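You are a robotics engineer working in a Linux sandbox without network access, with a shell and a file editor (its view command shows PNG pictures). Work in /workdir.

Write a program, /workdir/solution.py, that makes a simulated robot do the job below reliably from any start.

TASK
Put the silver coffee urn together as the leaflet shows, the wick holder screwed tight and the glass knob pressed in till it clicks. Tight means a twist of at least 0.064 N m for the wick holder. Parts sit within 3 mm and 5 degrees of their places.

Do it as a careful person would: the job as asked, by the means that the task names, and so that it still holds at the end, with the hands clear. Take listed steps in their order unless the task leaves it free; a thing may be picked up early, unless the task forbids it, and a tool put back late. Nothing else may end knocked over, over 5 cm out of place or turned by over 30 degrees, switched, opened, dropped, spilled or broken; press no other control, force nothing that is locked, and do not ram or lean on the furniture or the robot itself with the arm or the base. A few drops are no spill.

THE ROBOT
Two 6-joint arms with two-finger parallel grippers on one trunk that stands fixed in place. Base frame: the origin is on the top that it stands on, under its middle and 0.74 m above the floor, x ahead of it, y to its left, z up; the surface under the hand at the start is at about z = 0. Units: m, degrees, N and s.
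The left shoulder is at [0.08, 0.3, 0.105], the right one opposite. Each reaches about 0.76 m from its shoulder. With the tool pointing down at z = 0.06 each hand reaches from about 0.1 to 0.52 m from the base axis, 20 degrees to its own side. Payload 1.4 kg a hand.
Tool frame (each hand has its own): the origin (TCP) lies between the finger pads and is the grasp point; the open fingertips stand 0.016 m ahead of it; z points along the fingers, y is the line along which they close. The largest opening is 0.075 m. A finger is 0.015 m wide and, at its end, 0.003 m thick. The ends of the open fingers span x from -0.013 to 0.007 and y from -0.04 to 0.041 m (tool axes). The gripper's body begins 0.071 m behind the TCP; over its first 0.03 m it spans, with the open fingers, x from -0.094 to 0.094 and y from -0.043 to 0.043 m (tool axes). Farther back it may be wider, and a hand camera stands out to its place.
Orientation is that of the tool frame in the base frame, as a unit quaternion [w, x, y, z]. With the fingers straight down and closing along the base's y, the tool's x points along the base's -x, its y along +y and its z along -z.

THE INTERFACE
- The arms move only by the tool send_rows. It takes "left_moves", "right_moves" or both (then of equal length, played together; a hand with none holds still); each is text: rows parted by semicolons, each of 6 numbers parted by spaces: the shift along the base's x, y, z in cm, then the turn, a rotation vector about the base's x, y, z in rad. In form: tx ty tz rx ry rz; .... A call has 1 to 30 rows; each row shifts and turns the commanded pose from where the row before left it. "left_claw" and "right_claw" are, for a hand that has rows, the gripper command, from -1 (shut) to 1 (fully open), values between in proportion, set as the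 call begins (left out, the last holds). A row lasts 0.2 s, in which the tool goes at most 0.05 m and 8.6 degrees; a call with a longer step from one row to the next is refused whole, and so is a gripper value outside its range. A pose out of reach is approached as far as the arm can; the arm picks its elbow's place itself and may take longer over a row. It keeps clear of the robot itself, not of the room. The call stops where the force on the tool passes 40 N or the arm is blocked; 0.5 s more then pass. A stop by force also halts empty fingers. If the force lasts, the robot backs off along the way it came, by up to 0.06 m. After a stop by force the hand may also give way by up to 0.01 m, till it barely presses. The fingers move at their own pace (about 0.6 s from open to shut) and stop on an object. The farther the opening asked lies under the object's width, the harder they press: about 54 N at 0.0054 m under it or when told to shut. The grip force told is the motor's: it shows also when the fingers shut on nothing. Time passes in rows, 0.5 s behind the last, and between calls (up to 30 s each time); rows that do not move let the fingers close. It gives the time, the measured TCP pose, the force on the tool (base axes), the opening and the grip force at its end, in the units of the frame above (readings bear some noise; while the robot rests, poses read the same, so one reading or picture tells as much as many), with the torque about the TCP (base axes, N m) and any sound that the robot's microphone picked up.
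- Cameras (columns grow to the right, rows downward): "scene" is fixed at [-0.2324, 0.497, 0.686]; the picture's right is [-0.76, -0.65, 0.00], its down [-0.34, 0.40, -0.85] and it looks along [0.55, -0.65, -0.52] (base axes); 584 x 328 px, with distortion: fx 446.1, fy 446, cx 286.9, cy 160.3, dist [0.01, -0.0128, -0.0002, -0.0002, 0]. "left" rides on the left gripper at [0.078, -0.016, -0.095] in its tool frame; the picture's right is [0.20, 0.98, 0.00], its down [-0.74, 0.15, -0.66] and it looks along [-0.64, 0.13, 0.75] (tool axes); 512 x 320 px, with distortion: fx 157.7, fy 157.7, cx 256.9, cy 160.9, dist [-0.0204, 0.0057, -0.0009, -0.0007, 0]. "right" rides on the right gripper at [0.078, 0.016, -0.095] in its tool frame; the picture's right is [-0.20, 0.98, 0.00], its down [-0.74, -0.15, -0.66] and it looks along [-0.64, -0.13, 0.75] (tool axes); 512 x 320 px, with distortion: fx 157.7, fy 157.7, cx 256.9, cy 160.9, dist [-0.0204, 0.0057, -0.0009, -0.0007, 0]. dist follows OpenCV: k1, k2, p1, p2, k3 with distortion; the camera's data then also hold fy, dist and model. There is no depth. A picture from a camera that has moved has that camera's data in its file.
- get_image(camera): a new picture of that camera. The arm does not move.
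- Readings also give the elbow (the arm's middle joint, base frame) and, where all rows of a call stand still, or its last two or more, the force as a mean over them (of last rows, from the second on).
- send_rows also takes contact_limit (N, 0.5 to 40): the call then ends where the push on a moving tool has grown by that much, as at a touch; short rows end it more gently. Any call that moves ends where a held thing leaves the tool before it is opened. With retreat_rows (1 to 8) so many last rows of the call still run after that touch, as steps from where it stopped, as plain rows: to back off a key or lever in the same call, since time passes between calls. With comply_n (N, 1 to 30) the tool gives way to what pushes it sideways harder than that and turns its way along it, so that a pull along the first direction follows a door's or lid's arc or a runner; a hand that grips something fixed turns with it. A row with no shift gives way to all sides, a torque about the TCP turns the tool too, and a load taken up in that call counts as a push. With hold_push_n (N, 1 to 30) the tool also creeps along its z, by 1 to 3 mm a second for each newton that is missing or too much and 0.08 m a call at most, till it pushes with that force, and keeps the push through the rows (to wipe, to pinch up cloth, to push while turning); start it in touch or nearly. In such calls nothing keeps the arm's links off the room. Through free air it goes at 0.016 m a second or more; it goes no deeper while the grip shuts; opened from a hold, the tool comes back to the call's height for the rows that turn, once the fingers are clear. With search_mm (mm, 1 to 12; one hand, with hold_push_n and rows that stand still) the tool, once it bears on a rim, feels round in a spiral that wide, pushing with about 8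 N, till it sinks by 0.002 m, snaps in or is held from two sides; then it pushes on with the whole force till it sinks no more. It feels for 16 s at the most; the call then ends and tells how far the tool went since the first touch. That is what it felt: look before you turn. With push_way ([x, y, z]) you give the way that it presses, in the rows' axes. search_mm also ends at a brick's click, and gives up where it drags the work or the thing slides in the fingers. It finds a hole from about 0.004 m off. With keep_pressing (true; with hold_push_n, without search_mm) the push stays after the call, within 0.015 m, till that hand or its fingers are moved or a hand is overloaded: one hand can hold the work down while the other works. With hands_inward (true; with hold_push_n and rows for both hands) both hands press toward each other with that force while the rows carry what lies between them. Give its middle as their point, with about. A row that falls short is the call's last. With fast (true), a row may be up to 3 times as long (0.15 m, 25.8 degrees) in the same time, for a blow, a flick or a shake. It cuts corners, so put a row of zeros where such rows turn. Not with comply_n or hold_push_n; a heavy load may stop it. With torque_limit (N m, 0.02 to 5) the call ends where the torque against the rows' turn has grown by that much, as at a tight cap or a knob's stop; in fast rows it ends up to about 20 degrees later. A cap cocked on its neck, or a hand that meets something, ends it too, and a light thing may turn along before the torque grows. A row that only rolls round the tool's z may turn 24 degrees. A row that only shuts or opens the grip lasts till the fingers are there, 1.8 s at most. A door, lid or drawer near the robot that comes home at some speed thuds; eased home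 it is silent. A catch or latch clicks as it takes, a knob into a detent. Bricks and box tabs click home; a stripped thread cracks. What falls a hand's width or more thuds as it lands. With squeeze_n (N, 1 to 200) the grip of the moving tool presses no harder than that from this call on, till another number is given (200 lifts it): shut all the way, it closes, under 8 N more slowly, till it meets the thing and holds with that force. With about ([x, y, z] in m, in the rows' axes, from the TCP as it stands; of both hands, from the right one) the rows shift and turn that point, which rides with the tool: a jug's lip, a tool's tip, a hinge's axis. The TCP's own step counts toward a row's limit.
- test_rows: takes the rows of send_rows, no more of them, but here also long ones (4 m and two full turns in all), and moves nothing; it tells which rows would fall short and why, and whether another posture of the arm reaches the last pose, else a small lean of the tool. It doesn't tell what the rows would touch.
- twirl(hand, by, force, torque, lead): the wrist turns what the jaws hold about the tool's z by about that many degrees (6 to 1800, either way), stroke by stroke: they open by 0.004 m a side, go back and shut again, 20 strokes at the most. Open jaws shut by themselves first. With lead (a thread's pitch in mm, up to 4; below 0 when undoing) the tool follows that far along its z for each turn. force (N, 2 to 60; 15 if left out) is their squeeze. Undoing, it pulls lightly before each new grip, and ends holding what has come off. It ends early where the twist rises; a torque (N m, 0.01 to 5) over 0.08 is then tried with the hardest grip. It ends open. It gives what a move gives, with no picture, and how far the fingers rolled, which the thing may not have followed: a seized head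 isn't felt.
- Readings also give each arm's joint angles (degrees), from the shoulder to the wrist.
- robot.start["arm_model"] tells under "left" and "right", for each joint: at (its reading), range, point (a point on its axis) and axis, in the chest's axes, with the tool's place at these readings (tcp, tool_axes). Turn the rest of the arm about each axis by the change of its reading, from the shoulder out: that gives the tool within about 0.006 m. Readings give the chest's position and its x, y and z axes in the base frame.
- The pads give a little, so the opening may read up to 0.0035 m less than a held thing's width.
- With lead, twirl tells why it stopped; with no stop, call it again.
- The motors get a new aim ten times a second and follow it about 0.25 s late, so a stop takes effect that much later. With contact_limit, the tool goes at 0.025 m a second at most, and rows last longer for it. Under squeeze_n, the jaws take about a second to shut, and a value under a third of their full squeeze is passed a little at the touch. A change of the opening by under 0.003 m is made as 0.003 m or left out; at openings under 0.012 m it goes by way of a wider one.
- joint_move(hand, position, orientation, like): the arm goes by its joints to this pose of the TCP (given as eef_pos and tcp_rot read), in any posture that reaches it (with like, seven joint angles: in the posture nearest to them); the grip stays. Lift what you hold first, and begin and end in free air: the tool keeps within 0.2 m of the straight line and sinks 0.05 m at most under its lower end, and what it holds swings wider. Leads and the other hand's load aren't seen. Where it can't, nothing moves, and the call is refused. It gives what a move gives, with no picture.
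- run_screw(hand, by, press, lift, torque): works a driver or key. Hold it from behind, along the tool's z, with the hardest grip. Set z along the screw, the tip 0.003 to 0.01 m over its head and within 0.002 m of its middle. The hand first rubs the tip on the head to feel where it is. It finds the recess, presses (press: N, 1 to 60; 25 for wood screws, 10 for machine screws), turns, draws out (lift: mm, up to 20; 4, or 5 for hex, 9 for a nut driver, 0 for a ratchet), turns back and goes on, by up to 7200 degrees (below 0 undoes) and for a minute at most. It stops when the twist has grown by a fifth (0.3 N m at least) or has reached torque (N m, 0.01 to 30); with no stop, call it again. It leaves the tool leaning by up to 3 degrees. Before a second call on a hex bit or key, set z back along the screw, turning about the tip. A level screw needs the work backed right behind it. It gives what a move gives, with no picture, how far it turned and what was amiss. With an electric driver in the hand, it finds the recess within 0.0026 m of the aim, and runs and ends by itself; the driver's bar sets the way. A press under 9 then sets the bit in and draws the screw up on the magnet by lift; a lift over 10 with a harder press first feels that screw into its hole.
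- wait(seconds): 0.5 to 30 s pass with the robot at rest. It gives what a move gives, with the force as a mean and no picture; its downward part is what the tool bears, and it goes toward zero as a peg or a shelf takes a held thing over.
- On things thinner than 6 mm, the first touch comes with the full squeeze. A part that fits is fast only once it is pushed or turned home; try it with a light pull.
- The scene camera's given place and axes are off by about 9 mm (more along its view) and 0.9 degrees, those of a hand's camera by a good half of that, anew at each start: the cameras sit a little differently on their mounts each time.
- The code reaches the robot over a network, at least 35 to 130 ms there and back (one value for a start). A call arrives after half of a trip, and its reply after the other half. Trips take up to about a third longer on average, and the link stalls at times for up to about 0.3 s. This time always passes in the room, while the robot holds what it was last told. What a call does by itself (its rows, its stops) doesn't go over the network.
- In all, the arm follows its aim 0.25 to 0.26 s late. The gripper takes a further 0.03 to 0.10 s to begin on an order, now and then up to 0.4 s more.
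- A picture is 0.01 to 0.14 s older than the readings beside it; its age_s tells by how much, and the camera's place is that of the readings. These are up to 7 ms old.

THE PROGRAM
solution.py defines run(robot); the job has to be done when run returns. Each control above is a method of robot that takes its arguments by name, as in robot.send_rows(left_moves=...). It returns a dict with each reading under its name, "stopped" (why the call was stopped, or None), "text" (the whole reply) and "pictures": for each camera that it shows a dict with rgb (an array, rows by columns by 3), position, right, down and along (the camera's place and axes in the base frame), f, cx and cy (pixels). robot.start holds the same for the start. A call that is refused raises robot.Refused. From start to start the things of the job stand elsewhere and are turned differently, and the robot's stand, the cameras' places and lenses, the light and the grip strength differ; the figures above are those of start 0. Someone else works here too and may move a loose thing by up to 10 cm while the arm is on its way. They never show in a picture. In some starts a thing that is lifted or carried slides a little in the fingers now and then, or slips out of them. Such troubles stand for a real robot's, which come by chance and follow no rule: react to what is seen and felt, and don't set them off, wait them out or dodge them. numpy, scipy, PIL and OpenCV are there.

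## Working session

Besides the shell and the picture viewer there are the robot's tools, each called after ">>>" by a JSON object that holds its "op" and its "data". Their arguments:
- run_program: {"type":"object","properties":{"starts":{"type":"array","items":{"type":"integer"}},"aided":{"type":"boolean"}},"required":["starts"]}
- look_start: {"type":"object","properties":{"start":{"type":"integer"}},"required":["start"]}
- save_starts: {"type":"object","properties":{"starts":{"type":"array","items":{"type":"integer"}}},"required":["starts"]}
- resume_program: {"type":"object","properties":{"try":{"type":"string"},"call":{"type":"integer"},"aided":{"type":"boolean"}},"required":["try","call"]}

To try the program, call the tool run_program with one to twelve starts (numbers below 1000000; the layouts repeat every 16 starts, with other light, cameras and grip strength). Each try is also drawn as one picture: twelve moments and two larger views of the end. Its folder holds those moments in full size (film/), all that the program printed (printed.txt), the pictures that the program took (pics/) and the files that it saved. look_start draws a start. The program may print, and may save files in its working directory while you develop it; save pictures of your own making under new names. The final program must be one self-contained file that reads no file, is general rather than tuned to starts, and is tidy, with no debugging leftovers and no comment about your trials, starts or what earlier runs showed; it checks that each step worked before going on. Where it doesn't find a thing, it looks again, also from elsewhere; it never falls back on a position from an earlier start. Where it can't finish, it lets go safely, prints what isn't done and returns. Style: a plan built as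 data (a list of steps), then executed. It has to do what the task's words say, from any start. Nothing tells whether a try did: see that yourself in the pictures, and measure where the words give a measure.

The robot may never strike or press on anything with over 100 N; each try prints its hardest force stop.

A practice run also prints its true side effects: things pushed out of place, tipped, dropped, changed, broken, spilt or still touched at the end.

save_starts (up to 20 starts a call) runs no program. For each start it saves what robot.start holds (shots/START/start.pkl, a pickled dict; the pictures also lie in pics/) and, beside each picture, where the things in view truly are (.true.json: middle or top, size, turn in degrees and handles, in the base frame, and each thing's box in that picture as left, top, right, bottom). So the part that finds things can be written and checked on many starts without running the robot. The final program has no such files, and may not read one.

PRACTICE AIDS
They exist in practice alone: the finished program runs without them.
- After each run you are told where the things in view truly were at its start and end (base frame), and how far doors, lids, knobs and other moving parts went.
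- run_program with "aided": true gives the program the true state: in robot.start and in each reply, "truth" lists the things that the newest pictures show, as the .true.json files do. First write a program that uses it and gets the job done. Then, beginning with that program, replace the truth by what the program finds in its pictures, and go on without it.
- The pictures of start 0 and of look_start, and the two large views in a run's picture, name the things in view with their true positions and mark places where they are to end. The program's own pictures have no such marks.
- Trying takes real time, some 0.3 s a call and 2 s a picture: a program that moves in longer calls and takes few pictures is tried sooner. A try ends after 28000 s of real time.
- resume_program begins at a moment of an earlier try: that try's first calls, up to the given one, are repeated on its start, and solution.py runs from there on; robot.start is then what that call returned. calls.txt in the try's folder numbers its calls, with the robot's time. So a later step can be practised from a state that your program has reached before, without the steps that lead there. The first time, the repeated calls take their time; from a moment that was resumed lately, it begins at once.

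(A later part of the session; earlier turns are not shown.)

```bash
cd /workdir && cat dev/plan.py dev/job.py
```

```text
from scene import *  #DEV

# ----------------------------------------------------------------- planning
Grip = namedtuple("Grip", "span height depth offset pitch squeeze")
# In mm: the width gripped, the height of the grip on the part, how far past the TCP it lies on the pads and how far
# from the part's axis; then the best pitch of the fingers (degrees) and the squeeze (N).
GRIPS = {
    "burner": Grip(44.8, 12.5, 11.5, 0, 5, 30),
    "wick holder": Grip(26, 6.5, 12, 0, 0, 30),
    "stand": Grip(5.5, 56, 5, 33.2, 10, 200),
    "pot": Grip(3.2, 81, 3, 41.3, 20, 200),
    "stem": Grip(5.2, 81, 8, 0, 35, 200),
    "basket": Grip(13, 25, 8, 0, 30, 200),
    "spreader": Grip(13, 10.5, 12, 0, 20, 200),
    "lid": Grip(26.6, 29.5, 12, 0, 25, 200),
    "knob": Grip(26.6, 16, 9, 0, 25, 25),
}
HOVER, LEEWAY = 0.045, 0.015


def opening(name, slack=0.014):
    return GRIPS[name].span / 1000 + slack


def carried(hand):
    return (hand.held, hand.hold) if hand.held else None


def route(scene, hand, goal, width):
    """Legs of joint angles that lead to the goal clear of everything."""
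    start, load = hand.joints, carried(hand)
    needed = np.minimum(np.minimum(scene.gaps(hand, [start], width, load), scene.gaps(hand, [goal], width, load)) - 0.002, LEEWAY)

    def free(a, b):
        return np.all(scene.gaps(hand, hand.arc(a, b, 0.015), width, load) >= needed)

    def length(*stops):
        return np.linalg.norm(np.diff(stops, axis=0) * (3, 3, 3, 1.5, 1, 0.7), axis=1).sum()

    if free(start, goal):
        return [goal]
    random, vias = np.random.default_rng(0), []
    for _ in range(400):
        near = hand.pose_at(start + random.uniform(-0.2, 1.2) * (goal - start))
        heading = hand.bearing(near[:3, 3]) + random.normal(0, 10)
        place = arm_base(hand.name) * (1, 1, 0) + rot("z", heading) @ (random.uniform(0.17, 0.38), 0, random.uniform(0.12, 0.35))
        joints = hand.solve(frame(tool_axes(heading + random.normal(0, 25), random.uniform(0, 55)), place), 3)
        if joints is not None and np.all(scene.gaps(hand, [joints], width, load) >= needed):
            vias.append(joints)
    for via in sorted(vias, key=lambda via: length(start, via, goal))[:80]:
        if free(start, via) and free(via, goal):
            return [via, goal]
    outward = [via for via in sorted(vias, key=lambda via: length(start, via))[:60] if free(start, via)]
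    inward = [via for via in sorted(vias, key=lambda via: length(via, goal))[:60] if free(via, goal)]
    for first, second in sorted(product(outward, inward), key=lambda pair: length(start, *pair, goal))[:200]:
        if free(first, second):
            return [first, second, goal]
    raise Trouble(f"the {hand.name} arm has no clear way")


def strain(scene, hand, tool, rise, width, load=None, ignore=()):
    """How awkward it is for the hand to come straight down to a pose; infinite if it can't."""
    path = [hand.solve(lifted(tool, height), 1.5) for height in (rise, 0)]
    if any(joints is None for joints in path):
        return np.inf
    path = hand.line(lifted(tool, rise), tool, 0.012)
    gaps = scene.gaps(hand, path, width, load, ignore) if path else np.zeros(1)
    if gaps.min() < 0.0005:
        return np.inf
    crowding = np.sum(np.maximum(1 - gaps / 0.015, 0)**2)
    return 3 * crowding + max(1 - min(map(hand.room, path)) / 10, 0)**2 + (path[-1][4] / 45)**2 + (path[-1][5] / 100)**2


def grasp_pose(name, spin, pitch, side):
    """The tool's pose in the part's frame."""
    grip = GRIPS[name]
    on_part = frame(rot("z", spin)) @ frame(tool_axes(0, pitch), (0, side * grip.offset / 1000, grip.height / 1000))
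    return on_part @ frame(None, (0.001, 0, -grip.depth / 1000))


def best_placing(scene, hand, name, hold, targets, rise):
    """The least strain of setting a part down at one of the targets, and that target."""
    others = Scene()
    others.poses, others.table = {n: p for n, p in scene.poses.items() if n != name}, scene.table
    costs = [strain(others, hand, target @ inverse(hold), rise, opening(name, 0.009)) for target in targets]
    return min(costs), targets[int(np.argmin(costs))]


def best_grasp(scene, hands, name, targets, rise):
    """The hand and the grasp that suit both taking a part and setting it down at one of the targets."""
    grip, pose, options = GRIPS[name], scene.poses[name], []
    for hand, side in product(hands, (1, -1) if grip.offset else (1,)):
        for pitch in grip.pitch + np.arange(-15, 21, 5):
            grasps = [grasp_pose(name, spin, pitch, side) for spin in range(0, 360, 10)]
            costs = [strain(scene, hand, pose @ grasp, HOVER, opening(name)) + ((pitch - grip.pitch) / 15)**2 for grasp in grasps]
            options += [(costs[k], hand, grasps[k]) for k in np.argsort(costs)[:8 if len(targets) < 8 else 1] if costs[k] < np.inf]
    best = np.inf, None, None
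    for cost, hand, grasp in sorted(options, key=lambda option: option[0]):
        if cost < best[0]:
            total = cost + best_placing(scene, hand, name, inverse(grasp), targets, rise)[0]
            best = (total, hand, grasp) if total < best[0] else best
    return best


def stations(scene, hand, name, turns, width):
    """Joint angles from which the hand's camera has a good look at a part, one set for each turn about it."""
    shape, pose, options = SHAPES[name], scene.poses[name], []
    top = middle_of(name, pose) + 0.3 * shape.height * UP
    marks = apply(pose, shape.skin[::len(shape.skin) // 25])
    for turn, pitch in product(range(-75, 76, 15), range(0, 60, 10)):
        axes = tool_axes(hand.bearing(top) + turn, pitch)
        for distance in 0.04 + 0.5 * shape.radius + np.array([0, 0.025, 0.05]):
            joints = hand.solve(frame(axes, top - distance * axes[:, 2]), 3)
            if joints is not None and scene.gaps(hand, [joints], width).min() > LEEWAY:
                eye = (hand.pose_at(joints) @ hand.model.mount)[:3, 3]
                hidden = np.any([other.blocks(apply(inverse(place), marks), apply(inverse(place), eye)) for other, place in scene.screens(name)
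                                 if np.linalg.norm(place[:2, 3] - top[:2]) < 0.15] + [np.zeros(len(marks), bool)], 0)
                options.append((turn, 4 * hidden.mean() + ((pitch - 15) / 30)**2 + 15 * distance, joints))
                break
    if not options:
        raise Trouble(f"the {hand.name} hand can't get a look at the {name}")
    return [min(options, key=lambda option: option[1] + ((option[0] - turn) / 20)**2)[2] for turn in turns]
from plan import *  #DEV

# ------------------------------------------------------------------ the job
Step = namedtuple("Step", "part base seat entry clear finish")
# In mm: the part's foot over its base's foot when home, the lift from there at which the close fit begins,
# and the lift at which it is free to move sideways.
STEPS = [
    Step("burner", "plinth", 8, 6, 6, None),
    Step("wick holder", "burner", 21, 9, 9, "screw"),
    Step("stand", "plinth", 8, 6, 44, None),
    Step("pot", "stand", 57, 5, 5, None),
    Step("stem", "pot", 3, 10, 85, None),
    Step("basket", "stem", 40, 50, 50, None),
    Step("spreader", "stem", 72, 18, 18, None),
    Step("lid", "pot", 82.7, 5, 12, None),
    Step("knob", "lid", 27.8, 5, 5, "press"),
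]
# Tool poses about an arm's base: degrees inward, radius, height, then turn, pitch and roll of the tool.
SWEEP = [(0, 0.30, 0.155, 0, 6), (-20, 0.29, 0.16, 20, 8), (-25, 0.20, 0.165, 10, 3), (0, 0.18, 0.165, 0, 3), (25, 0.18, 0.165, 0, 3),
         (50, 0.19, 0.165, -5, 3), (55, 0.29, 0.16, -15, 8), (28, 0.30, 0.16, 0, 8), (28, 0.30, 0.20, -25, 25), (50, 0.32, 0.22, -45, 35, 10),
         (55, 0.26, 0.26, -35, 42, -20), (30, 0.24, 0.28, -10, 42, -25), (5, 0.23, 0.25, 25, 35, -10), (-15, 0.26, 0.22, 40, 35, 15),
         (-5, 0.32, 0.2, 25, 50, 30), (10, 0.31, 0.28, 0, 55, 10), (35, 0.34, 0.2, -15, 55, -15), (20, 0.26, 0.18, 10, 25, 20)]
OUTER_SWEEP = [(-65, 0.29, 0.16, 20, 8), (-45, 0.2, 0.165, 0, 3), (-40, 0.29, 0.16, -10, 8)]
PARKING = [(-20, 0.2, 0.17, 0, 5), (-45, 0.22, 0.17, 0, 5), (45, 0.22, 0.17, 0, 5), (-60, 0.22, 0.17, 0, 5)]
IN_HAND = np.array([0.001, 0.0015, 0.001, 0.03, 0.04, 0.03])


class Job:
    def __init__(self, robot):
        self.link, self.scene = Link(robot), Scene()
        self.hands = list(self.link.hands.values())

    # -- getting about

    def go(self, hand, joints, width=None):
        for stop in route(self.scene, hand, joints, max(width or 0, hand.width)):
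            hand.follow(hand.arc(hand.joints, stop), **({"width": width} if width else {}))

    def park(self, hand):
        for place in PARKING:
            joints = hand.solve(hand.polar(*place))
            if self.scene.gaps(hand, [joints], hand.width).min() > 0.04:
                if np.abs(joints - hand.joints).max() > 2:
                    self.go(hand, joints)
                return

    # -- looking

    def survey(self):
        views = []
        for hand in self.hands:
            inward = -SIDE[hand.name] * hand.bearing(hand.tool[:3, 3])
            sweep = [(inward, 0.28, 0.16, 0, 6)] + OUTER_SWEEP * int(inward < -45) + SWEEP
            for k, place in enumerate(sweep):
                hand.follow(hand.arc(hand.joints, hand.solve(hand.polar(*place), -5)), width=WIDEST)
                views += [hand.look()] * (k > 0)
            hand.follow(hand.arc(hand.joints, hand.solve(hand.polar(*PARKING[0]))))
        counts = calibrate([hand.model for hand in self.hands], views)
        note("calibrated", counts)  #LOG
        scene, tiles = self.scene, tiles_over(views, *WORK_AREA)
        plinth = scene.search("plinth", views, tiles, (-0.008, -0.003, 0.003, 0.008))
        scene.poses["plinth"], scene.table = plinth.pose, plinth.pose[2, 3]
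        for name in BY_SIZE:
            fit = scene.search(name, views, tiles, [scene.table + BOARD])
            if fit:
                scene.poses[name] = fit.pose
        note_survey(self, views)  #LOG

    def inspect(self, hand, name, width, turns=(-40, 40)):
        views = []
        for joints in sorted(stations(self.scene, hand, name, turns, width), key=lambda q: np.linalg.norm(q - hand.joints)):
            self.go(hand, joints, width)
            views.append(hand.look())
        pose = self.scene.poses[name]
        fit = self.scene.fit(name, self.scene.variants(name, pose), views)
        if name in FOLD:
            fit.pose = fit_turn(SHAPES[name], fit.pose, views, range(0, FOLD[name], 3))
        self.scene.poses[name] = fit.pose
        note_fit(self, "inspect", name, fit, views, pose)  #LOG
        return views

    # -- handling

    def targets(self, step):
        seat = levelled(self.scene.poses[step.base] @ frame(None, step.seat / 1000 * UP))
        return [seat @ frame(rot("z", turn)) for turn in range(0, 360, 90 if step.part == "pot" else 10)]

    def take(self, step):
        scene, name = self.scene, step.part
        rise = step.clear / 1000 + 0.012
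        hand = min(self.hands, key=lambda hand: np.linalg.norm(scene.poses[name][:3, 3] - arm_base(hand.name)))
        for other in self.hands:
            if other is not hand:
                self.park(other)
        views = self.inspect(hand, name, opening(name))
        cost, hand, grasp = best_grasp(scene, [hand], name, self.targets(step), rise)
        goal = scene.poses[name] @ grasp
        note("grasp", name, hand.name, round(cost, 2), hand.solve(goal), "pitch", 180 - slant(grasp))  #LOG
        self.go(hand, hand.solve(lifted(goal, HOVER)))
        hand.steer(lifted(goal, 0.025))
        view = hand.look()
        fit = Fit(SHAPES[name], scene.poses[name], [view], KNOWN, scene.screens(name))
        note_fit(self, "hover", name, fit, [view], scene.poses[name])  #LOG
        scene.poses[name] = fit.pose
        goal = fit.pose @ grasp
        hand.settle(lifted(goal, 0.02), 0.001, 3)
        hand.shift(lifted(goal, 0.02), lifted(goal, 0.002), 0.005)
        hand.settle(goal, 0.0006, 4)
        hand.grip(0.0, squeeze_n=GRIPS[name].squeeze)
        hand.held, hand.hold = name, inverse(hand.tool) @ scene.poses.pop(name)
        hand.hold[1, 3] = inverse(grasp)[1, 3]
        hand.gripped = hand.hold
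        hand.steer(lifted(hand.tool, HOVER))
        self.check_hold(hand, hand.look())
        return hand

    def check_hold(self, hand, view):
        fit = Fit(SHAPES[hand.held], hand.gripped, [view], IN_HAND, held=True)
        note_fit(self, "held", hand.held, fit, [view], hand.hold)  #LOG
        hand.hold = fit.pose

    def bring(self, hand, step):
        scene, name = self.scene, step.part
        rise = step.clear / 1000 + 0.012
        cost, target = best_placing(scene, hand, name, hand.hold, self.targets(step), rise)
        note("placing", name, round(cost, 2), hand.solve(target @ inverse(hand.hold)))  #LOG
        self.go(hand, hand.solve(lifted(target, rise) @ inverse(hand.hold)))
        for lift in (rise, step.entry / 1000 + 0.005):
            hand.steer(lifted(target, lift) @ inverse(hand.hold))
            view = hand.look()
            self.check_hold(hand, view)
            screens = scene.screens(step.base) + [(SHAPES[name], view.tool @ hand.hold)]
            fit = Fit(SHAPES[step.base], scene.poses[step.base], [view], KNOWN, screens)
            note_fit(self, "base", step.base, fit, [view], scene.poses[step.base])  #LOG
            scene.poses[step.base] = fit.pose
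            target[:3, 3] = self.targets(step)[0][:3, 3]
        return target

    def lower(self, hand, step, target):
        goal, lift = target @ inverse(hand.hold), step.entry / 1000 + 0.002
        hand.settle(lifted(goal, lift + 0.002), 0.0006, 3)
        hand.settle(lifted(goal, lift), 0.0004, 6)
        note_gap(hand, goal)  #LOG
        while lift > -0.012 and hand.lag[2] < 0.005:
            stride = np.clip(0.4 * (step.entry / 1000 - lift), 0.003, max(0.003, min(lift - 0.004, 0.012)))
            hand.shift(lifted(goal, lift), lifted(goal, lift - stride), stride / 3)
            lift -= stride
            note_gap(hand, goal)  #LOG

    def screw(self, hand, step):
        name, scene = hand.held, self.scene
        hand.ease()
        axis = frame(None, scene.poses[step.base][:3, 3])
        home = frame(None, (axis[:3, 3] - (hand.tool @ hand.hold)[:3, 3]) * (1, 1, 0)) @ hand.tool

        def turned(angle, sunk=0.0):
            return lifted(axis @ frame(rot("z", angle)) @ inverse(axis) @ home, -sunk)

        free = [strain(scene, hand, turned(angle), 0.002, opening(name)) < np.inf for angle in range(-70, 71, 10)] + [False]
        first, last = 10 * (free.index(False, 7) - 8), -10 * ((free[7::-1] + [False]).index(False) - 1)
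        angle, total = 0, 0
        for stroke in range(9):
            push = 5 if stroke == 0 else 18
            offset, twists = hand.motors - hand.solve(turned(angle, total / 180000), 0), []
            hand.send([hand.motors + hand.leaning(hand.motors, push * k / 4) for k in range(1, 5)])
            while angle > last:
                stop = max(angle - 20, last)
                path = [hand.solve(turned(a, min(total + angle - a, 720) / 180000), 0) + offset for a in np.linspace(angle, stop, 5)[1:]]
                hand.send([q + hand.leaning(q, push) for q in path])
                total, angle = total + angle - stop, stop
                twists.append(hand.twist)
            note("stroke", total, np.round(twists, 2).tolist(), round(np.mean(twists), 3), pose_gap(hand.tool, turned(angle))[:3] * 1000)  #LOG
            SPY.get_image(camera="scene"); note("    ", truth_of(name), truth_of(step.base))  #LOG
            hand.ease()
            if stroke == 8:
                break
            hand.grip(opening(name, 0.01))
            sunk = min(total, 720) / 180000
            hand.follow([hand.solve(turned(a, sunk), 0) for a in np.linspace(last, first, (first - last) // 7 + 2)[1:]])
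            hand.settle(turned(first, sunk), 0.0006, 5)
            hand.grip(0.0, squeeze_n=200)
            angle = first

    def release(self, hand, step):
        name = hand.held
        hand.ease()
        hand.grip(opening(name, 0.009))
        self.scene.poses[name], hand.held = hand.tool @ hand.hold, None
        rise = min(step.clear / 1000 + 0.012, 0.035)
        hand.steer(lifted(hand.tool, max(rise, 0.025)))

    def fit_part(self, step):
        hand = self.take(step)
        target = self.bring(hand, step)
        checkpoint(self, step.part + " brought", target=target)  #LOG
        self.lower(hand, step, target)
        if step.finish == "screw":
            self.screw(hand, step)
        self.release(hand, step)
        self.inspect(hand, step.part, hand.width)
        note_seat(self, step)  #LOG
```

```bash
cd /workdir && cat dev/harness.py dev/x1.py dev/x2.py dev/x3.py ov.py; ls runs; ls runs/015_start3 | head -40
```

```text
from job import *  #DEV
import pickle, os, sys, time, traceback
np.set_printoptions(precision=1, suppress=True, linewidth=200, legacy='1.25')
LOG = open('log.txt', 'w'); os.makedirs('ov', exist_ok=True)
TRUE = {'plinth':'urn plinth','burner':'spirit burner','wick holder':'wick holder','stand':'urn stand','pot':'urn pot','stem':'pump stem','basket':'coffee basket','spreader':'spreader plate','lid':'urn lid','knob':'glass knob'}
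class Spy:
    def __init__(s, robot, calls=0):
        s.robot, s.start, s.Refused, s.calls = robot, robot.start, robot.Refused, calls; s.truth = {}; s.time = 0; s.see(robot.start)
    def see(s, r):
        s.time = r.get('time_s', s.time)
        for t in r.get('truth', None) or []: s.truth[t['name']] = dict(t, call=s.calls)
        return r
    def __getattr__(s, k):
        f = getattr(s.robot, k)
        def call(**kw):
            r = f(**kw); s.calls += 1; return s.see(r)
        return call
SPY = None; FITS = []
def note(*a): print(f'[{SPY.calls} {SPY.time:.0f}s]', *a, file=LOG, flush=True)
PLAIN = {'stopped','text','time_s','pictures','truth','chest position','chest axes'}
def note_call(hand, options):
    r = hand.link.reading; n = hand.name
    extra = {k: v for k, v in r.items() if k not in PLAIN and not k.startswith(('left_', 'right_')) and 'allow a turn' not in k}
    extra = {k: v for k, v in extra.items() if not k.startswith('stopped in')}
    if extra or r['stopped'] or 'leant' in r['text']: note('  !!', r['stopped'], extra, 'LEANT' * ('leant' in r['text']))
    print(SPY.calls, n, 'rows', options[n + '_moves'].count(';') + 1, {k: v for k, v in options.items() if 'moves' not in k}, 'tcp', hand.tool[:3, 3] * 1000, 'lag', hand.lag[:3] * 1000, 'F', r[n + '_force'], 'T', r[n + '_ft_torque'], 'w', r[n + '_grip_width'], r[n + '_grasp_force'], file=CALLS, flush=True)
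    with open('calls.pkl', 'ab') as f: pickle.dump(dict(call=SPY.calls, hand=n, aim=hand.aim, motors=hand.motors, wrench=np.r_[r[n + '_force'], r[n + '_ft_torque']], stopped=r['stopped'], held=hand.held), f)
CALLS = open('moves.txt', 'w')
def note_gap(hand, goal):
    r = hand.link.reading; n = hand.name
    note('   gap', pose_gap(hand.tool, goal)[:3] * 1000, 'lag', hand.lag[:3] * 1000, 'F', r[n + '_force'], 'T', r[n + '_ft_torque'], 'w', r[n + '_grip_width'])
def truth_of(name):
    t = SPY.truth.get(TRUE[name])
    return '' if not t else f"true@{t['call']} {np.array(t['centre']) * 1000} yaw {t['yaw']} tilt {t['tilt']}"
def overlay(v, shape, pose, eye, text, size=256):
    c = apply(inverse(eye) @ pose, shape.middle); p = v.pixels(c); h = max(30, 1.3 * np.hypot(shape.radius, shape.height / 2) * v.focal[0] / max(c[2], .03)); s = size / (2 * h)
    A = np.array([[-s, 0, size / 2 + s * p[0]], [0, -s, size / 2 + s * p[1]]])
    im = cv2.warpAffine((255 * (v.rgb / 255.)**.8).astype(np.uint8), A, (size, size), flags=cv2.INTER_CUBIC)
    P, T, w = outline(shape, pose, v, eye)
    if len(P):
        m = match_edges(v, inverse(eye) @ pose, P, T, 0.8)[2]
        for q, mm in zip(v.pixels(apply(inverse(eye) @ pose, P)) @ A[:, :2].T + A[:, 2], m): cv2.circle(im, tuple(np.int32(q * 8)), 6, (int(255 * (1 - mm)), int(255 * min(1, mm * 1.5)), 0), -1, cv2.LINE_AA, 3)
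    cv2.putText(im, text, (3, 12), 0, 0.42, (255, 255, 0), 1, cv2.LINE_AA)
    return im
def slim(v): return {k: x for k, x in vars(v).items() if k not in ('tensor', 'clues', 'usable', 'hidden', 'arm')} | dict(hand=v.arm.name)
def note_fit(job, tag, name, fit, views, before):
    held = tag == 'held'; g = pose_gap(fit.pose, before)
    note(tag, name, 'score %.2f' % fit.score, (fit.merits / (fit.sizes + 10) * 100).round(), 'at', fit.pose[:3, 3] * 1000, 'tilt %.1f' % slant(fit.pose), 'moved', g[:3] * 1000, np.degrees(g[3:]), '' if held else truth_of(name))
    k = len(FITS); FITS.append(k)
    for i, v in enumerate(views):
        cv2.imwrite(f'ov/{SPY.calls:04d}_{k:03d}_{i}.jpg', overlay(v, SHAPES[name], fit.pose, v.arm.mount if held else v.pose, f'{SPY.calls} {tag} {name} {fit.score:.2f}')[..., ::-1])
    with open('fits.pkl', 'ab') as f: pickle.dump(dict(call=SPY.calls, tag=tag, name=name, pose=fit.pose, before=before, views=[slim(v) for v in views], poses=dict(job.scene.poses), truth=dict(SPY.truth), table=job.scene.table,
        held={h.name: (h.held, h.hold) for h in job.hands}), f)
def note_survey(job, views):
    for n, p in job.scene.poses.items(): note(' ', n, middle_of(n, p) * 1000, 'tilt %.1f' % slant(p), truth_of(n))
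    pickle.dump(dict(views=[slim(v) for v in views], arms={h.name: vars(h.model) for h in job.hands}, poses=job.scene.poses, table=job.scene.table, truth=dict(SPY.truth)), open('survey.pkl', 'wb'))
def note_seat(job, step):
    P = job.scene.poses; note('SEAT', step.part, 'on', step.base, (P[step.part][:3, 3] - P[step.base][:3, 3]) * 1000, 'tilt %.1f' % slant(P[step.part], P[step.base]), truth_of(step.part), '|', truth_of(step.base))
def checkpoint(job, tag, **extra):
    state = dict(calls=SPY.calls, extra=extra, scene=vars(job.scene), job={k: v for k, v in vars(job).items() if k not in ('link', 'scene', 'hands')},
                 hands={h.name: ({k: v for k, v in vars(h).items() if k not in ('link', 'model')}, vars(h.model)) for h in job.hands}, truth=SPY.truth)
    pickle.dump(state, open(f'ck_{SPY.calls}.pkl', 'wb')); note('CHECKPOINT', tag)
def begin(robot, path=None):
    global SPY
    SPY = Spy(robot)
    if not path: return Job(SPY), {}
    state = pickle.load(open(path, 'rb')); SPY.calls = state['calls']; SPY.truth = state['truth']
    job = Job.__new__(Job); job.link = Link.__new__(Link); job.link.robot, job.link.reading = SPY, robot.start; job.link.hands = {}
    job.scene = Scene(); vars(job.scene).update(state['scene']); vars(job).update(state['job'])
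    for n, (h, m) in state['hands'].items():
        hand = job.link.hands[n] = Hand.__new__(Hand); vars(hand).update(h); hand.link = job.link; hand.model = ArmModel.__new__(ArmModel); vars(hand.model).update(m)
    job.hands = list(job.link.hands.values())
    return job, state['extra']
def run(robot):
    job, _ = begin(robot, '/workdir/runs/009_start3/ck_114.pkl')
    try:
        for step in STEPS[1:]:
            job.fit_part(step); checkpoint(job, step.part)
    except Exception: note(traceback.format_exc())
def peek(hand, names):
    r = SPY.get_image(camera='scene'); note('      ', *[truth_of(n) for n in names])
def run(robot):
    job, ex = begin(robot, '/workdir/runs/011_start3/ck_225.pkl')
    hand = job.hands[0]; axis = frame(None, (hand.tool @ hand.hold)[:3, 3])
    def about(T, a, dz=0): return lifted(axis @ frame(rot('z', a)) @ inverse(axis) @ T, dz)
    T0 = about(hand.tool, -60)
    def turn(a, b, dz=0, **kw):
        A = np.linspace(a, b, int(abs(b - a) / 7.5) + 1); q0 = hand.solve(about(T0, a))
        return hand.send([hand.aim + hand.solve(about(T0, x, dz * k / (len(A) - 1))) - q0 for k, x in list(enumerate(A))[1:]], **kw)
    a = 60
    for stroke in range(5):
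        while a > -60:
            turn(a, a - 40, -0.0002); a -= 40; note(a); note_gap(hand, about(T0, a)); peek(hand, ['wick holder', 'burner', 'plinth'])
        z = hand.tool[2, 3] - T0[2, 3]; hand.send([hand.motors]); hand.grip(0.036)
        turn(a, 60); a = 60; hand.settle(about(T0, a, z)); hand.grip(0.0); note('regrip'); hand.shift(about(T0, a), about(T0, a, -0.007)); note_gap(hand, about(T0, a)); checkpoint(job, 'x')
def peek(hand, names):
    r = SPY.get_image(camera='scene'); note('      ', *[truth_of(n) for n in names])
def run(robot):
    job, ex = begin(robot, '/workdir/runs/012_start3/ck_238.pkl')
    hand = job.hands[0]; axis = frame(None, (hand.tool @ hand.hold)[:3, 3])
    def about(T, a, dz=0): return lifted(axis @ frame(rot('z', a)) @ inverse(axis) @ T, dz)
    T0 = lifted(hand.tool, 0.002)
    for N in (8, 16, 24, 32):
        hand.send([hand.motors]); hand.grip(0.036); hand.steer(T0); hand.settle(T0); hand.grip(0.0, squeeze_n=200); note('N', N)
        for limit in (0.05, 0.08, 0.11, 0.14, 0.18, 0.22, 0.27):
            T = hand.tool; m = hand.motors.copy(); q0 = hand.solve(T)
            hand.send([m + hand.leaning(m, N * k / 6) for k in range(1, 7)]); note_gap(hand, T)
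            Q = [m + hand.solve(about(T, -a)) - q0 for a in np.arange(1, 13, 1.0)]
            st = hand.send([q + hand.leaning(q, N) for q in Q], torque_limit=limit); note('limit', limit, st, np.degrees(to_rotvec(hand.tool[:3, :3] @ T[:3, :3].T))); note_gap(hand, T)
            hand.send(hand.arc(hand.aim, hand.motors, 0.008))
            if not st: break
        peek(hand, ['wick holder', 'burner', 'plinth'])
import sys,glob,cv2
from showlog import grid
run=sys.argv[1]; lo,hi=(int(sys.argv[2]),int(sys.argv[3])) if len(sys.argv)>3 else (0,99999)
F=[f for f in sorted(glob.glob(run+'/ov/*.jpg')) if lo<=int(f.split('/')[-1][:4])<=hi]
grid([cv2.imread(f)[...,::-1] for f in F],int(sys.argv[4]) if len(sys.argv)>4 else 6); print(len(F))
002_start3
003_start3
004_start3
004_start6
005_start3
006_start3
007_start16
007_start21
007_start22
007_start28
008_start17
008_start23
008_start25
008_start26
008_start29
008_start30
009_start3
010_start3
011_start3
012_start3
013_start3
014_start3
015_start3
calls.pkl
calls.txt
ck_134.pkl
ck_295.pkl
ck_317.pkl
ck_331.pkl
ck_351.pkl
ck_362.pkl
ck_386.pkl
ck_411.pkl
film
film.png
fits.pkl
log.txt
moves.txt
ov
pics
printed.txt
solution.py
```

```bash
cd /workdir && cut -c1-210 runs/015_start3/log.txt | sed -n 1,140p | grep -v '^\[[0-9]* [0-9]*s\]      true' | cut -c1-190
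```

```text
[118 133s] inspect wick holder score 0.69 [63. 66.] at [309.5 215.8   8.5] tilt 0.2 moved [-0.2 -0.3  1.1] [ 0.  -1.9  0. ] true@118 [321. 216.  19.] yaw -166.0 tilt 0
[118 133s] grasp wick holder left 3.98 [-18.3  11.5 114.4  54.2  -0.2  -1.9] pitch 0.0
[121 138s] hover wick holder score 0.62 [62.] at [310.1 216.5   8.5] tilt 0.3 moved [ 0.7  0.7 -0. ] [ 0.1  0.1 -0. ] true@121 [321. 216.  19.] yaw -166.0 tilt 0
[129 146s] held wick holder score 0.48 [48.] at [-1.6 -0.3 18. ] tilt 179.8 moved [-0.1 -0.3  0.2] [0.4 0.2 0. ] 
[129 146s] placing wick holder 1.67 [-47.4  13.2 107.6  59.    0.2  -3.4]
[132 148s] held wick holder score 0.35 [35.] at [-1.4 -0.1 18.2] tilt 179.3 moved [0.2 0.2 0.2] [-0.3  0.6  0. ] 
[132 148s] base burner score 0.60 [60.] at [252.1  93.    7.4] tilt 0.9 moved [ 0.7 -1.1  0.2] [ 0.  -0.1 -0. ] true@132 [261.  94.  23.] yaw -9.0 tilt 0
[134 150s] held wick holder score 0.39 [39.] at [-1.3  0.  18.1] tilt 178.5 moved [ 0.1  0.1 -0.1] [-0.1  0.8 -0. ] 
[134 150s] base burner score 0.58 [58.] at [252.   92.7   7.4] tilt 0.9 moved [-0.1 -0.3  0. ] [-0.  -0.1 -0. ] true@134 [261.  94.  23.] yaw -9.0 tilt 0
[134 150s] CHECKPOINT wick holder brought
[143 157s]    gap [ 1.3 -0.1 11.5] lag [-0.1 -1.2 -1.4] F [-2.3, 2.3, -0.8] T [-0.05, -0.03, -0.03] w 0.0247
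[144 158s]    gap [ 1.4  0.2 10.6] lag [-0.  -0.9  0.8] F [0.8, -0.8, 1.8] T [0.01, -0.04, -0.04] w 0.0247
[145 160s]    gap [ 1.6  0.1 10.3] lag [ 0.1 -0.9  3.5] F [0.5, -1.0, 3.6] T [0.05, 0.06, -0.03] w 0.0247
[146 161s]    gap [ 1.5  0.2 10.1] lag [ 0.  -0.9  6.4] F [1.8, -2.4, 6.3] T [0.08, 0.03, 0.02] w 0.0247
[152 169s] stroke 70 [0.1, 0.08, 0.07, 0.05] 0.075 [-1.6  2.  -0.5]
[168 190s] stroke 210 [0.06, 0.05, 0.04, 0.06, 0.03, 0.04, 0.05] 0.047 [-2.9  1.9 -2.1]
[186 214s] stroke 350 [-0.09, 0.04, 0.08, 0.06, 0.06, 0.09, 0.1] 0.049 [-2.1  0.5 -4.3]
[203 238s] stroke 490 [0.06, 0.06, 0.05, 0.04, 0.08, 0.09, 0.11] 0.07 [-2.   0.9 -5.5]
[219 260s] stroke 630 [0.08, 0.02, 0.05, 0.02, 0.11, 0.02, 0.09] 0.056 [-1.5  1.2 -7. ]
[237 284s] stroke 770 [0.06, 0.07, 0.11, 0.04, 0.03, 0.07, 0.09] 0.067 [-2.1  1.  -7.6]
[254 307s] stroke 910 [0.04, 0.06, 0.06, 0.07, 0.04, 0.08, 0.1] 0.064 [-2.2  0.6 -7.8]
[272 331s] stroke 1050 [0.09, 0.25, 0.31, 0.22, 0.31, 0.26, 0.31] 0.25 [-2.7  1.2 -8.7]
[286 352s] stroke 1190 [0.26, 0.3, 0.27, 0.33, 0.34, 0.4, 0.3] 0.314 [ -2.1   1.8 -10.4]
[295 362s] inspect wick holder score 0.46 [48. 38.] at [250.5  93.6  30.6] tilt 3.4 moved [ 0.9 -2.2  3.4] [-1.5  4.1  0.7] true@295 [261.  94.  40.] yaw 133.0 tilt 0
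[295 362s] SEAT wick holder on burner [-1.5  0.9 23.1] tilt 4.2 true@295 [261.  94.  40.] yaw 133.0 tilt 0 | true@295 [261.  94.  23.] yaw 132.0 tilt 0
[295 362s] CHECKPOINT wick holder
[300 370s] inspect stand score 0.56 [57. 55.] at [196.5 345.3   8.7] tilt 0.7 moved [-0.6 -0.3  0.9] [ 0.5 -0.1 91.8] true@300 [208. 345.  39.] yaw 100.0 tilt 0
[300 370s] grasp stand left 1.65 [  8.6 -25.2 135.6  61.    3.9  21.6] pitch 10.000000000000028
[303 376s] hover stand score 0.59 [59.] at [197.5 346.7   7.6] tilt 0.6 moved [ 1.   1.4 -1.1] [ 0.4 -0.2 -0. ] true@303 [208. 345.  39.] yaw 100.0 tilt 0
[311 383s] held stand score 0.39 [39.] at [ 7.2 32.2 58.6] tilt 171.7 moved [-2.3 -1.  -0.8] [ 0.4 -1.8 -0. ] 
[311 383s] placing stand 0.08 [-54.    3.7 113.2  54.8   0.2  -3.3]
[315 389s] held stand score 0.33 [33.] at [ 9.4 31.2 57.5] tilt 170.3 moved [ 2.3 -0.9 -1.1] [ 0.3  1.3 -0. ] 
[315 389s] base plinth score 0.63 [63.] at [251.6  93.8  -1.5] tilt 0.5 moved [-0.1 -0.6 -0.8] [-0.1 -0.3  0. ] true@315 [262.  94.   7.] yaw -22.0 tilt 0
[317 391s] held stand score 0.38 [38.] at [ 9.4 32.  57.2] tilt 170.5 moved [ 0.   0.7 -0.2] [-1.3 -0.1  0.1] 
[317 391s] base plinth score 0.60 [60.] at [251.5  93.7  -1. ] tilt 0.6 moved [-0.2 -0.1  0.5] [-0.   0.1  0. ] true@317 [262.  94.   7.] yaw -22.0 tilt 0
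[317 391s] CHECKPOINT stand brought
[318 392s]    gap [-4.   0.2  7.2] lag [-6.5  0.6 -6.8] F [-2.0, 2.3, -3.6] T [-0.06, -0.03, 0.06] w 0.0061
[319 393s]    gap [-2.8  0.3  6.7] lag [-5.2  1.  -4.2] F [-2.6, 1.4, -1.3] T [0.03, 0.05, 0.04] w 0.0061
[320 395s]    gap [-3.3  0.8  4.1] lag [-5.5  1.5 -3.7] F [1.0, -1.4, 0.2] T [0.05, 0.06, 0.03] w 0.0061
[321 396s]    gap [-2.7  1.9  2.4] lag [-4.9  2.6 -2.4] F [-0.5, -0.4, 1.9] T [-0.08, -0.04, 0.02] w 0.0061
[322 398s]    gap [-2.9  1.7  2.2] lag [-5.2  2.5  0.4] F [0.0, -0.7, 4.4] T [-0.06, -0.09, 0.01] w 0.0061
[323 399s]    gap [-2.6  2.   1.9] lag [-5.   3.   3.2] F [0.6, -1.7, 5.8] T [-0.07, 0.03, 0.02] w 0.0061
[324 400s]    gap [-2.8  2.   1.6] lag [-5.5  2.8  6. ] F [-0.6, 0.0, 7.8] T [-0.07, -0.03, -0.01] w 0.0061
[331 410s] inspect stand score 0.49 [51. 46.] at [250.2  94.2   8.7] tilt 0.8 moved [ 1.7 -1.5 -0.5] [-0.9  2.  84.1] true@331 [261.  94.  39.] yaw 7.0 tilt 0
[331 410s] SEAT stand on plinth [-1.2  0.5  9.6] tilt 0.4 true@331 [261.  94.  39.] yaw 7.0 tilt 0 | true@331 [262.  94.   7.] yaw -22.0 tilt 0
[331 410s] CHECKPOINT stand
[335 417s] inspect pot score 0.64 [65. 61.] at [348.4 320.2   7.4] tilt 1.1 moved [-0.4 -0.7  0.7] [-0.4  0.3 -1.2] true@335 [360. 336.  52.] yaw -180.0 tilt 0
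[335 417s] grasp pot left 1.54 [ -4.1  -2.1 113.8  49.9   4.2  12.3] pitch 19.99999999999997
[338 422s] hover pot score 0.60 [60.] at [349.  320.7   6.8] tilt 1.0 moved [ 0.5  0.5 -0.5] [ 0.1 -0.2 -0. ] true@338 [360. 336.  52.] yaw -180.0 tilt 0
[345 429s] held pot score 0.53 [53.] at [25.1 40.1 79.6] tilt 159.6 moved [-1.6 -1.2  0.2] [-0.5  0.3  0.2] 
[345 429s] placing pot 0.06 [-52.6 -11.1 108.6  63.4  -7.4 -19.2]
[349 435s] held pot score 0.35 [35.] at [25.4 42.9 78.7] tilt 160.0 moved [ 0.3  2.8 -1. ] [-0.3 -0.5  0.1] 
[349 435s] base stand score 0.17 [17.] at [249.9  94.8   8.8] tilt 1.2 moved [-0.4  0.6  0.1] [-0.   0.4 -0. ] true@349 [249.  67.  42.] yaw 2.0 tilt 13
[351 436s] held pot score 0.36 [36.] at [25.4 43.  78.6] tilt 159.9 moved [ 0.1  0.2 -0. ] [-0.2  0.2  0.1] 
[351 436s] base stand score 0.20 [20.] at [251.   96.1   8.8] tilt 0.9 moved [1.1 1.4 0. ] [ 0.5 -0.2 -0. ] true@351 [250.  69.  41.] yaw 2.0 tilt 11
[351 436s] CHECKPOINT pot brought
[351 436s]    gap [ 2.5 17.7  5. ] lag [ 3.4 18.4 -5.6] F [0.5, 5.5, 0.5] T [0.2, -0.12, 0.09] w 0.0038
[352 438s]    gap [ 2.4 17.7  5. ] lag [ 3.2 18.3 -2.6] F [2.2, 3.6, 3.5] T [0.2, -0.12, 0.12] w 0.0038
[353 439s]    gap [ 2.1 18.   4.6] lag [ 2.9 18.7  0.1] F [2.1, 1.7, 9.0] T [0.34, -0.1, 0.17] w 0.0038
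[354 440s]    gap [ 2.1 18.1  4.4] lag [ 2.9 18.9  3. ] F [1.4, 2.6, 7.6] T [0.29, -0.09, 0.13] w 0.0038
[355 442s]    gap [ 1.7 18.5  4.1] lag [ 2.4 19.3  5.7] F [0.4, 3.8, 9.4] T [0.32, -0.07, 0.12] w 0.0038
[362 451s] inspect pot score 0.17 [22. 11.] at [253.9 132.8  72. ] tilt 16.6 moved [-3.2  9.  -0.3] [ 12.1  17.7 -68.6] true@362 [127.  93.  56.] yaw 57.0 tilt 81
[362 451s] SEAT pot on stand [ 2.9 36.7 63.1] tilt 16.5 true@362 [127.  93.  56.] yaw 57.0 tilt 81 | true@362 [252.  68.  41.] yaw 4.0 tilt 11
[362 451s] CHECKPOINT pot
[368 462s] inspect stem score 0.67 [59. 69.] at [ 360.1 -229.1   11.3] tilt 0.8 moved [-0.7  0.   2.9] [-0.2 -0.1  0.4] true@368 [ 370. -230.   53.] yaw -90.0 tilt 0
[368 462s] grasp stem right 2.9 [ 13.5 -18.3 132.4  26.8  -1.7  -2.4] pitch 40.0
[371 466s] hover stem score 0.52 [52.] at [ 358.8 -229.2   10.2] tilt 1.6 moved [-1.3 -0.1 -1.1] [ 0.4  0.7 -0. ] true@371 [ 370. -230.   53.] yaw -90.0 tilt 0
[381 476s] held stem score 0.51 [51.] at [50.3 -0.2 71.6] tilt 141.3 moved [-0.6 -0.2  1.9] [ 0.  -1.3 -0. ] 
[381 476s] placing stem 2.21 [61.6 19.8 78.3 46.5 16.6 22. ]
[384 481s] held stem score 0.58 [58.] at [50.8 -0.2 71. ] tilt 140.4 moved [ 0.5 -0.  -0.6] [ 0.1  1.  -0.1] 
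[384 481s] base pot score 0.06 [6.] at [253.5 132.8  72.1] tilt 16.7 moved [-0.4  0.   0.1] [ 0.2 -0.4 -0.1] true@384 [127.  93.  56.] yaw 57.0 tilt 81
[386 484s] held stem score 0.62 [62.] at [50.7 -0.1 71. ] tilt 140.6 moved [-0.1  0.1  0. ] [-0.2 -0.2  0.2] 
[386 484s] base pot score 0.14 [14.] at [253.5 133.5  72.4] tilt 17.7 moved [0.  0.7 0.3] [0.9 0.1 0. ] true@386 [127.  93.  56.] yaw 57.0 tilt 81
[386 484s] CHECKPOINT stem brought
[395 492s]    gap [-0.4 -0.2 12.6] lag [-2.3  0.1 -4.5] F [-1.4, -1.2, -1.2] T [0.02, 0.01, -0.01] w 0.0048
[396 493s]    gap [ 0.2 -0.2 12.4] lag [-1.7  0.  -1.6] F [1.5, 2.6, 1.1] T [-0.01, -0.01, 0.0] w 0.0048
[397 494s]    gap [-0.1 -0.4  8. ] lag [-2.1 -0.1 -3. ] F [1.6, 1.6, 0.6] T [0.01, 0.03, -0.03] w 0.0048
[398 496s]    gap [ 0.4 -0.3  6.9] lag [-1.6 -0.2 -1.2] F [0.9, 1.5, 0.8] T [-0.03, -0.01, -0.03] w 0.0048
[399 497s]    gap [-0.1 -1.1  2.5] lag [-2.1 -1.  -2.6] F [1.4, 2.1, 1.5] T [-0.07, 0.05, 0.01] w 0.0048
[400 499s]    gap [ 0.1 -0.6 -0.3] lag [-1.9 -0.5 -2.3] F [0.8, 2.5, 1.1] T [-0.01, 0.02, -0.05] w 0.0048
[401 500s]    gap [-0.4 -0.5 -3.5] lag [-2.5 -0.4 -2.6] F [1.4, 2.6, 0.9] T [-0.06, 0.03, -0.01] w 0.0048
[402 502s]    gap [ 0.  -0.3 -6.2] lag [-2.  -0.3 -2.2] F [1.5, 2.9, 0.2] T [-0.05, 0.02, 0.0] w 0.0048
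[403 503s]    gap [-0.5 -0.7 -9.4] lag [-2.6 -0.7 -2.4] F [2.8, 3.9, 1.5] T [-0.05, 0.03, 0.01] w 0.0048
[411 514s] inspect stem score 0.17 [18.  6.] at [254.8 138.3  64.4] tilt 7.8 moved [ 2.4  7.7 -0.7] [ 8.1 -1.3  0. ] true@411 [254. 209.  17.] yaw -4.0 tilt 92
[411 514s] SEAT stem on pot [ 1.3  4.8 -8. ] tilt 10.3 true@411 [254. 209.  17.] yaw -4.0 tilt 92 | true@411 [127.  93.  56.] yaw 57.0 tilt 81
[411 514s] CHECKPOINT stem
[416 522s] inspect basket score 0.65 [65. 62.] at [240.1 -99.3   8.1] tilt 0.8 moved [ 0.6  0.3 -0.3] [0. 0. 1.] true@416 [ 249. -100.   24.] yaw -81.0 tilt 0
[416 522s] grasp basket right 5.82 [ 46.7 -25.7 151.3  14.1   1.9   1.1] pitch 40.0
[419 526s] hover basket score 0.56 [56.] at [241.5 -97.9   6.9] tilt 1.4 moved [ 1.3  1.4 -1.2] [-0.5  1.1  0. ] true@419 [ 249. -100.   24.] yaw -81.0 tilt 0
[430 536s] held basket score 0.61 [61.] at [15.1 -0.5 24.9] tilt 139.6 moved [-0.  -0.5 -1.7] [-0.1  0.5  0.1] 
[430 536s] placing basket inf [56.6 35.6 59.4 70.4 38.2 67.2]
[430 536s] Traceback (most recent call last):
  File "solution.py", line 1340, in run
    job.fit_part(step); checkpoint(job, step.part)
    ~~~~~~~~~~~~^^^^^^
  File "solution.py", line 1256, in fit_part
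    target = self.bring(hand, step)
  File "solution.py", line 1189, in bring
    self.go(hand, hand.solve(lifted(target, rise) @ inverse(hand.hold)))
    ~~~~~~~^^^^^^^^^^^^^^^^^^^^^^^^^^^^^^^^^^^^^^^^^^^^^^^^^^^^^^^^^^^^^
  File "solution.py", line 1098, in go
    for stop in route(self.scene, hand, joints, max(width or 0, hand.width)):
                ~~~~~^^^^^^^^^^^^^^^^^^^^^^^^^^^^^^^^^^^^^^^^^^^^^^^^^^^^^^^
  File "solution.py", line 973, in route
    needed = np.minimum(np.minimum(scene.gaps(hand, [start], width, load), scene.gaps(hand, [goal], width, load)) - 0.002, LEEWAY)
                                                                           ~~~~~~~~~~^^^^^^^^^^^^^^^^^^^^^^^^^^^
  File "solution.py", line 927, in gaps
    clouds = [apply(hand.pose_at(joints), body) for joints in path]
                    ~~~~~~~~~~~~^^^^^^^^
  File "solution.py", line 739, in pose_at
    return self.model.foot @ forward(self.name, joints)
                             ~~~~~~~^^^^^^^^^^^^^^^^^^^
  File "solution.py", line 105, in forward
    return links(hand, q)[-1]
           ~~~~~^^^^^^^^^
  File "solution.py", line 96, in links
    shoulder = frame(rot("z", q[0]), arm_base(hand)) @ frame(rot("y", q[1]), (0.02, 0, 0))
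                              ~^^^
TypeError: 'NoneType' object is not subscriptable
```

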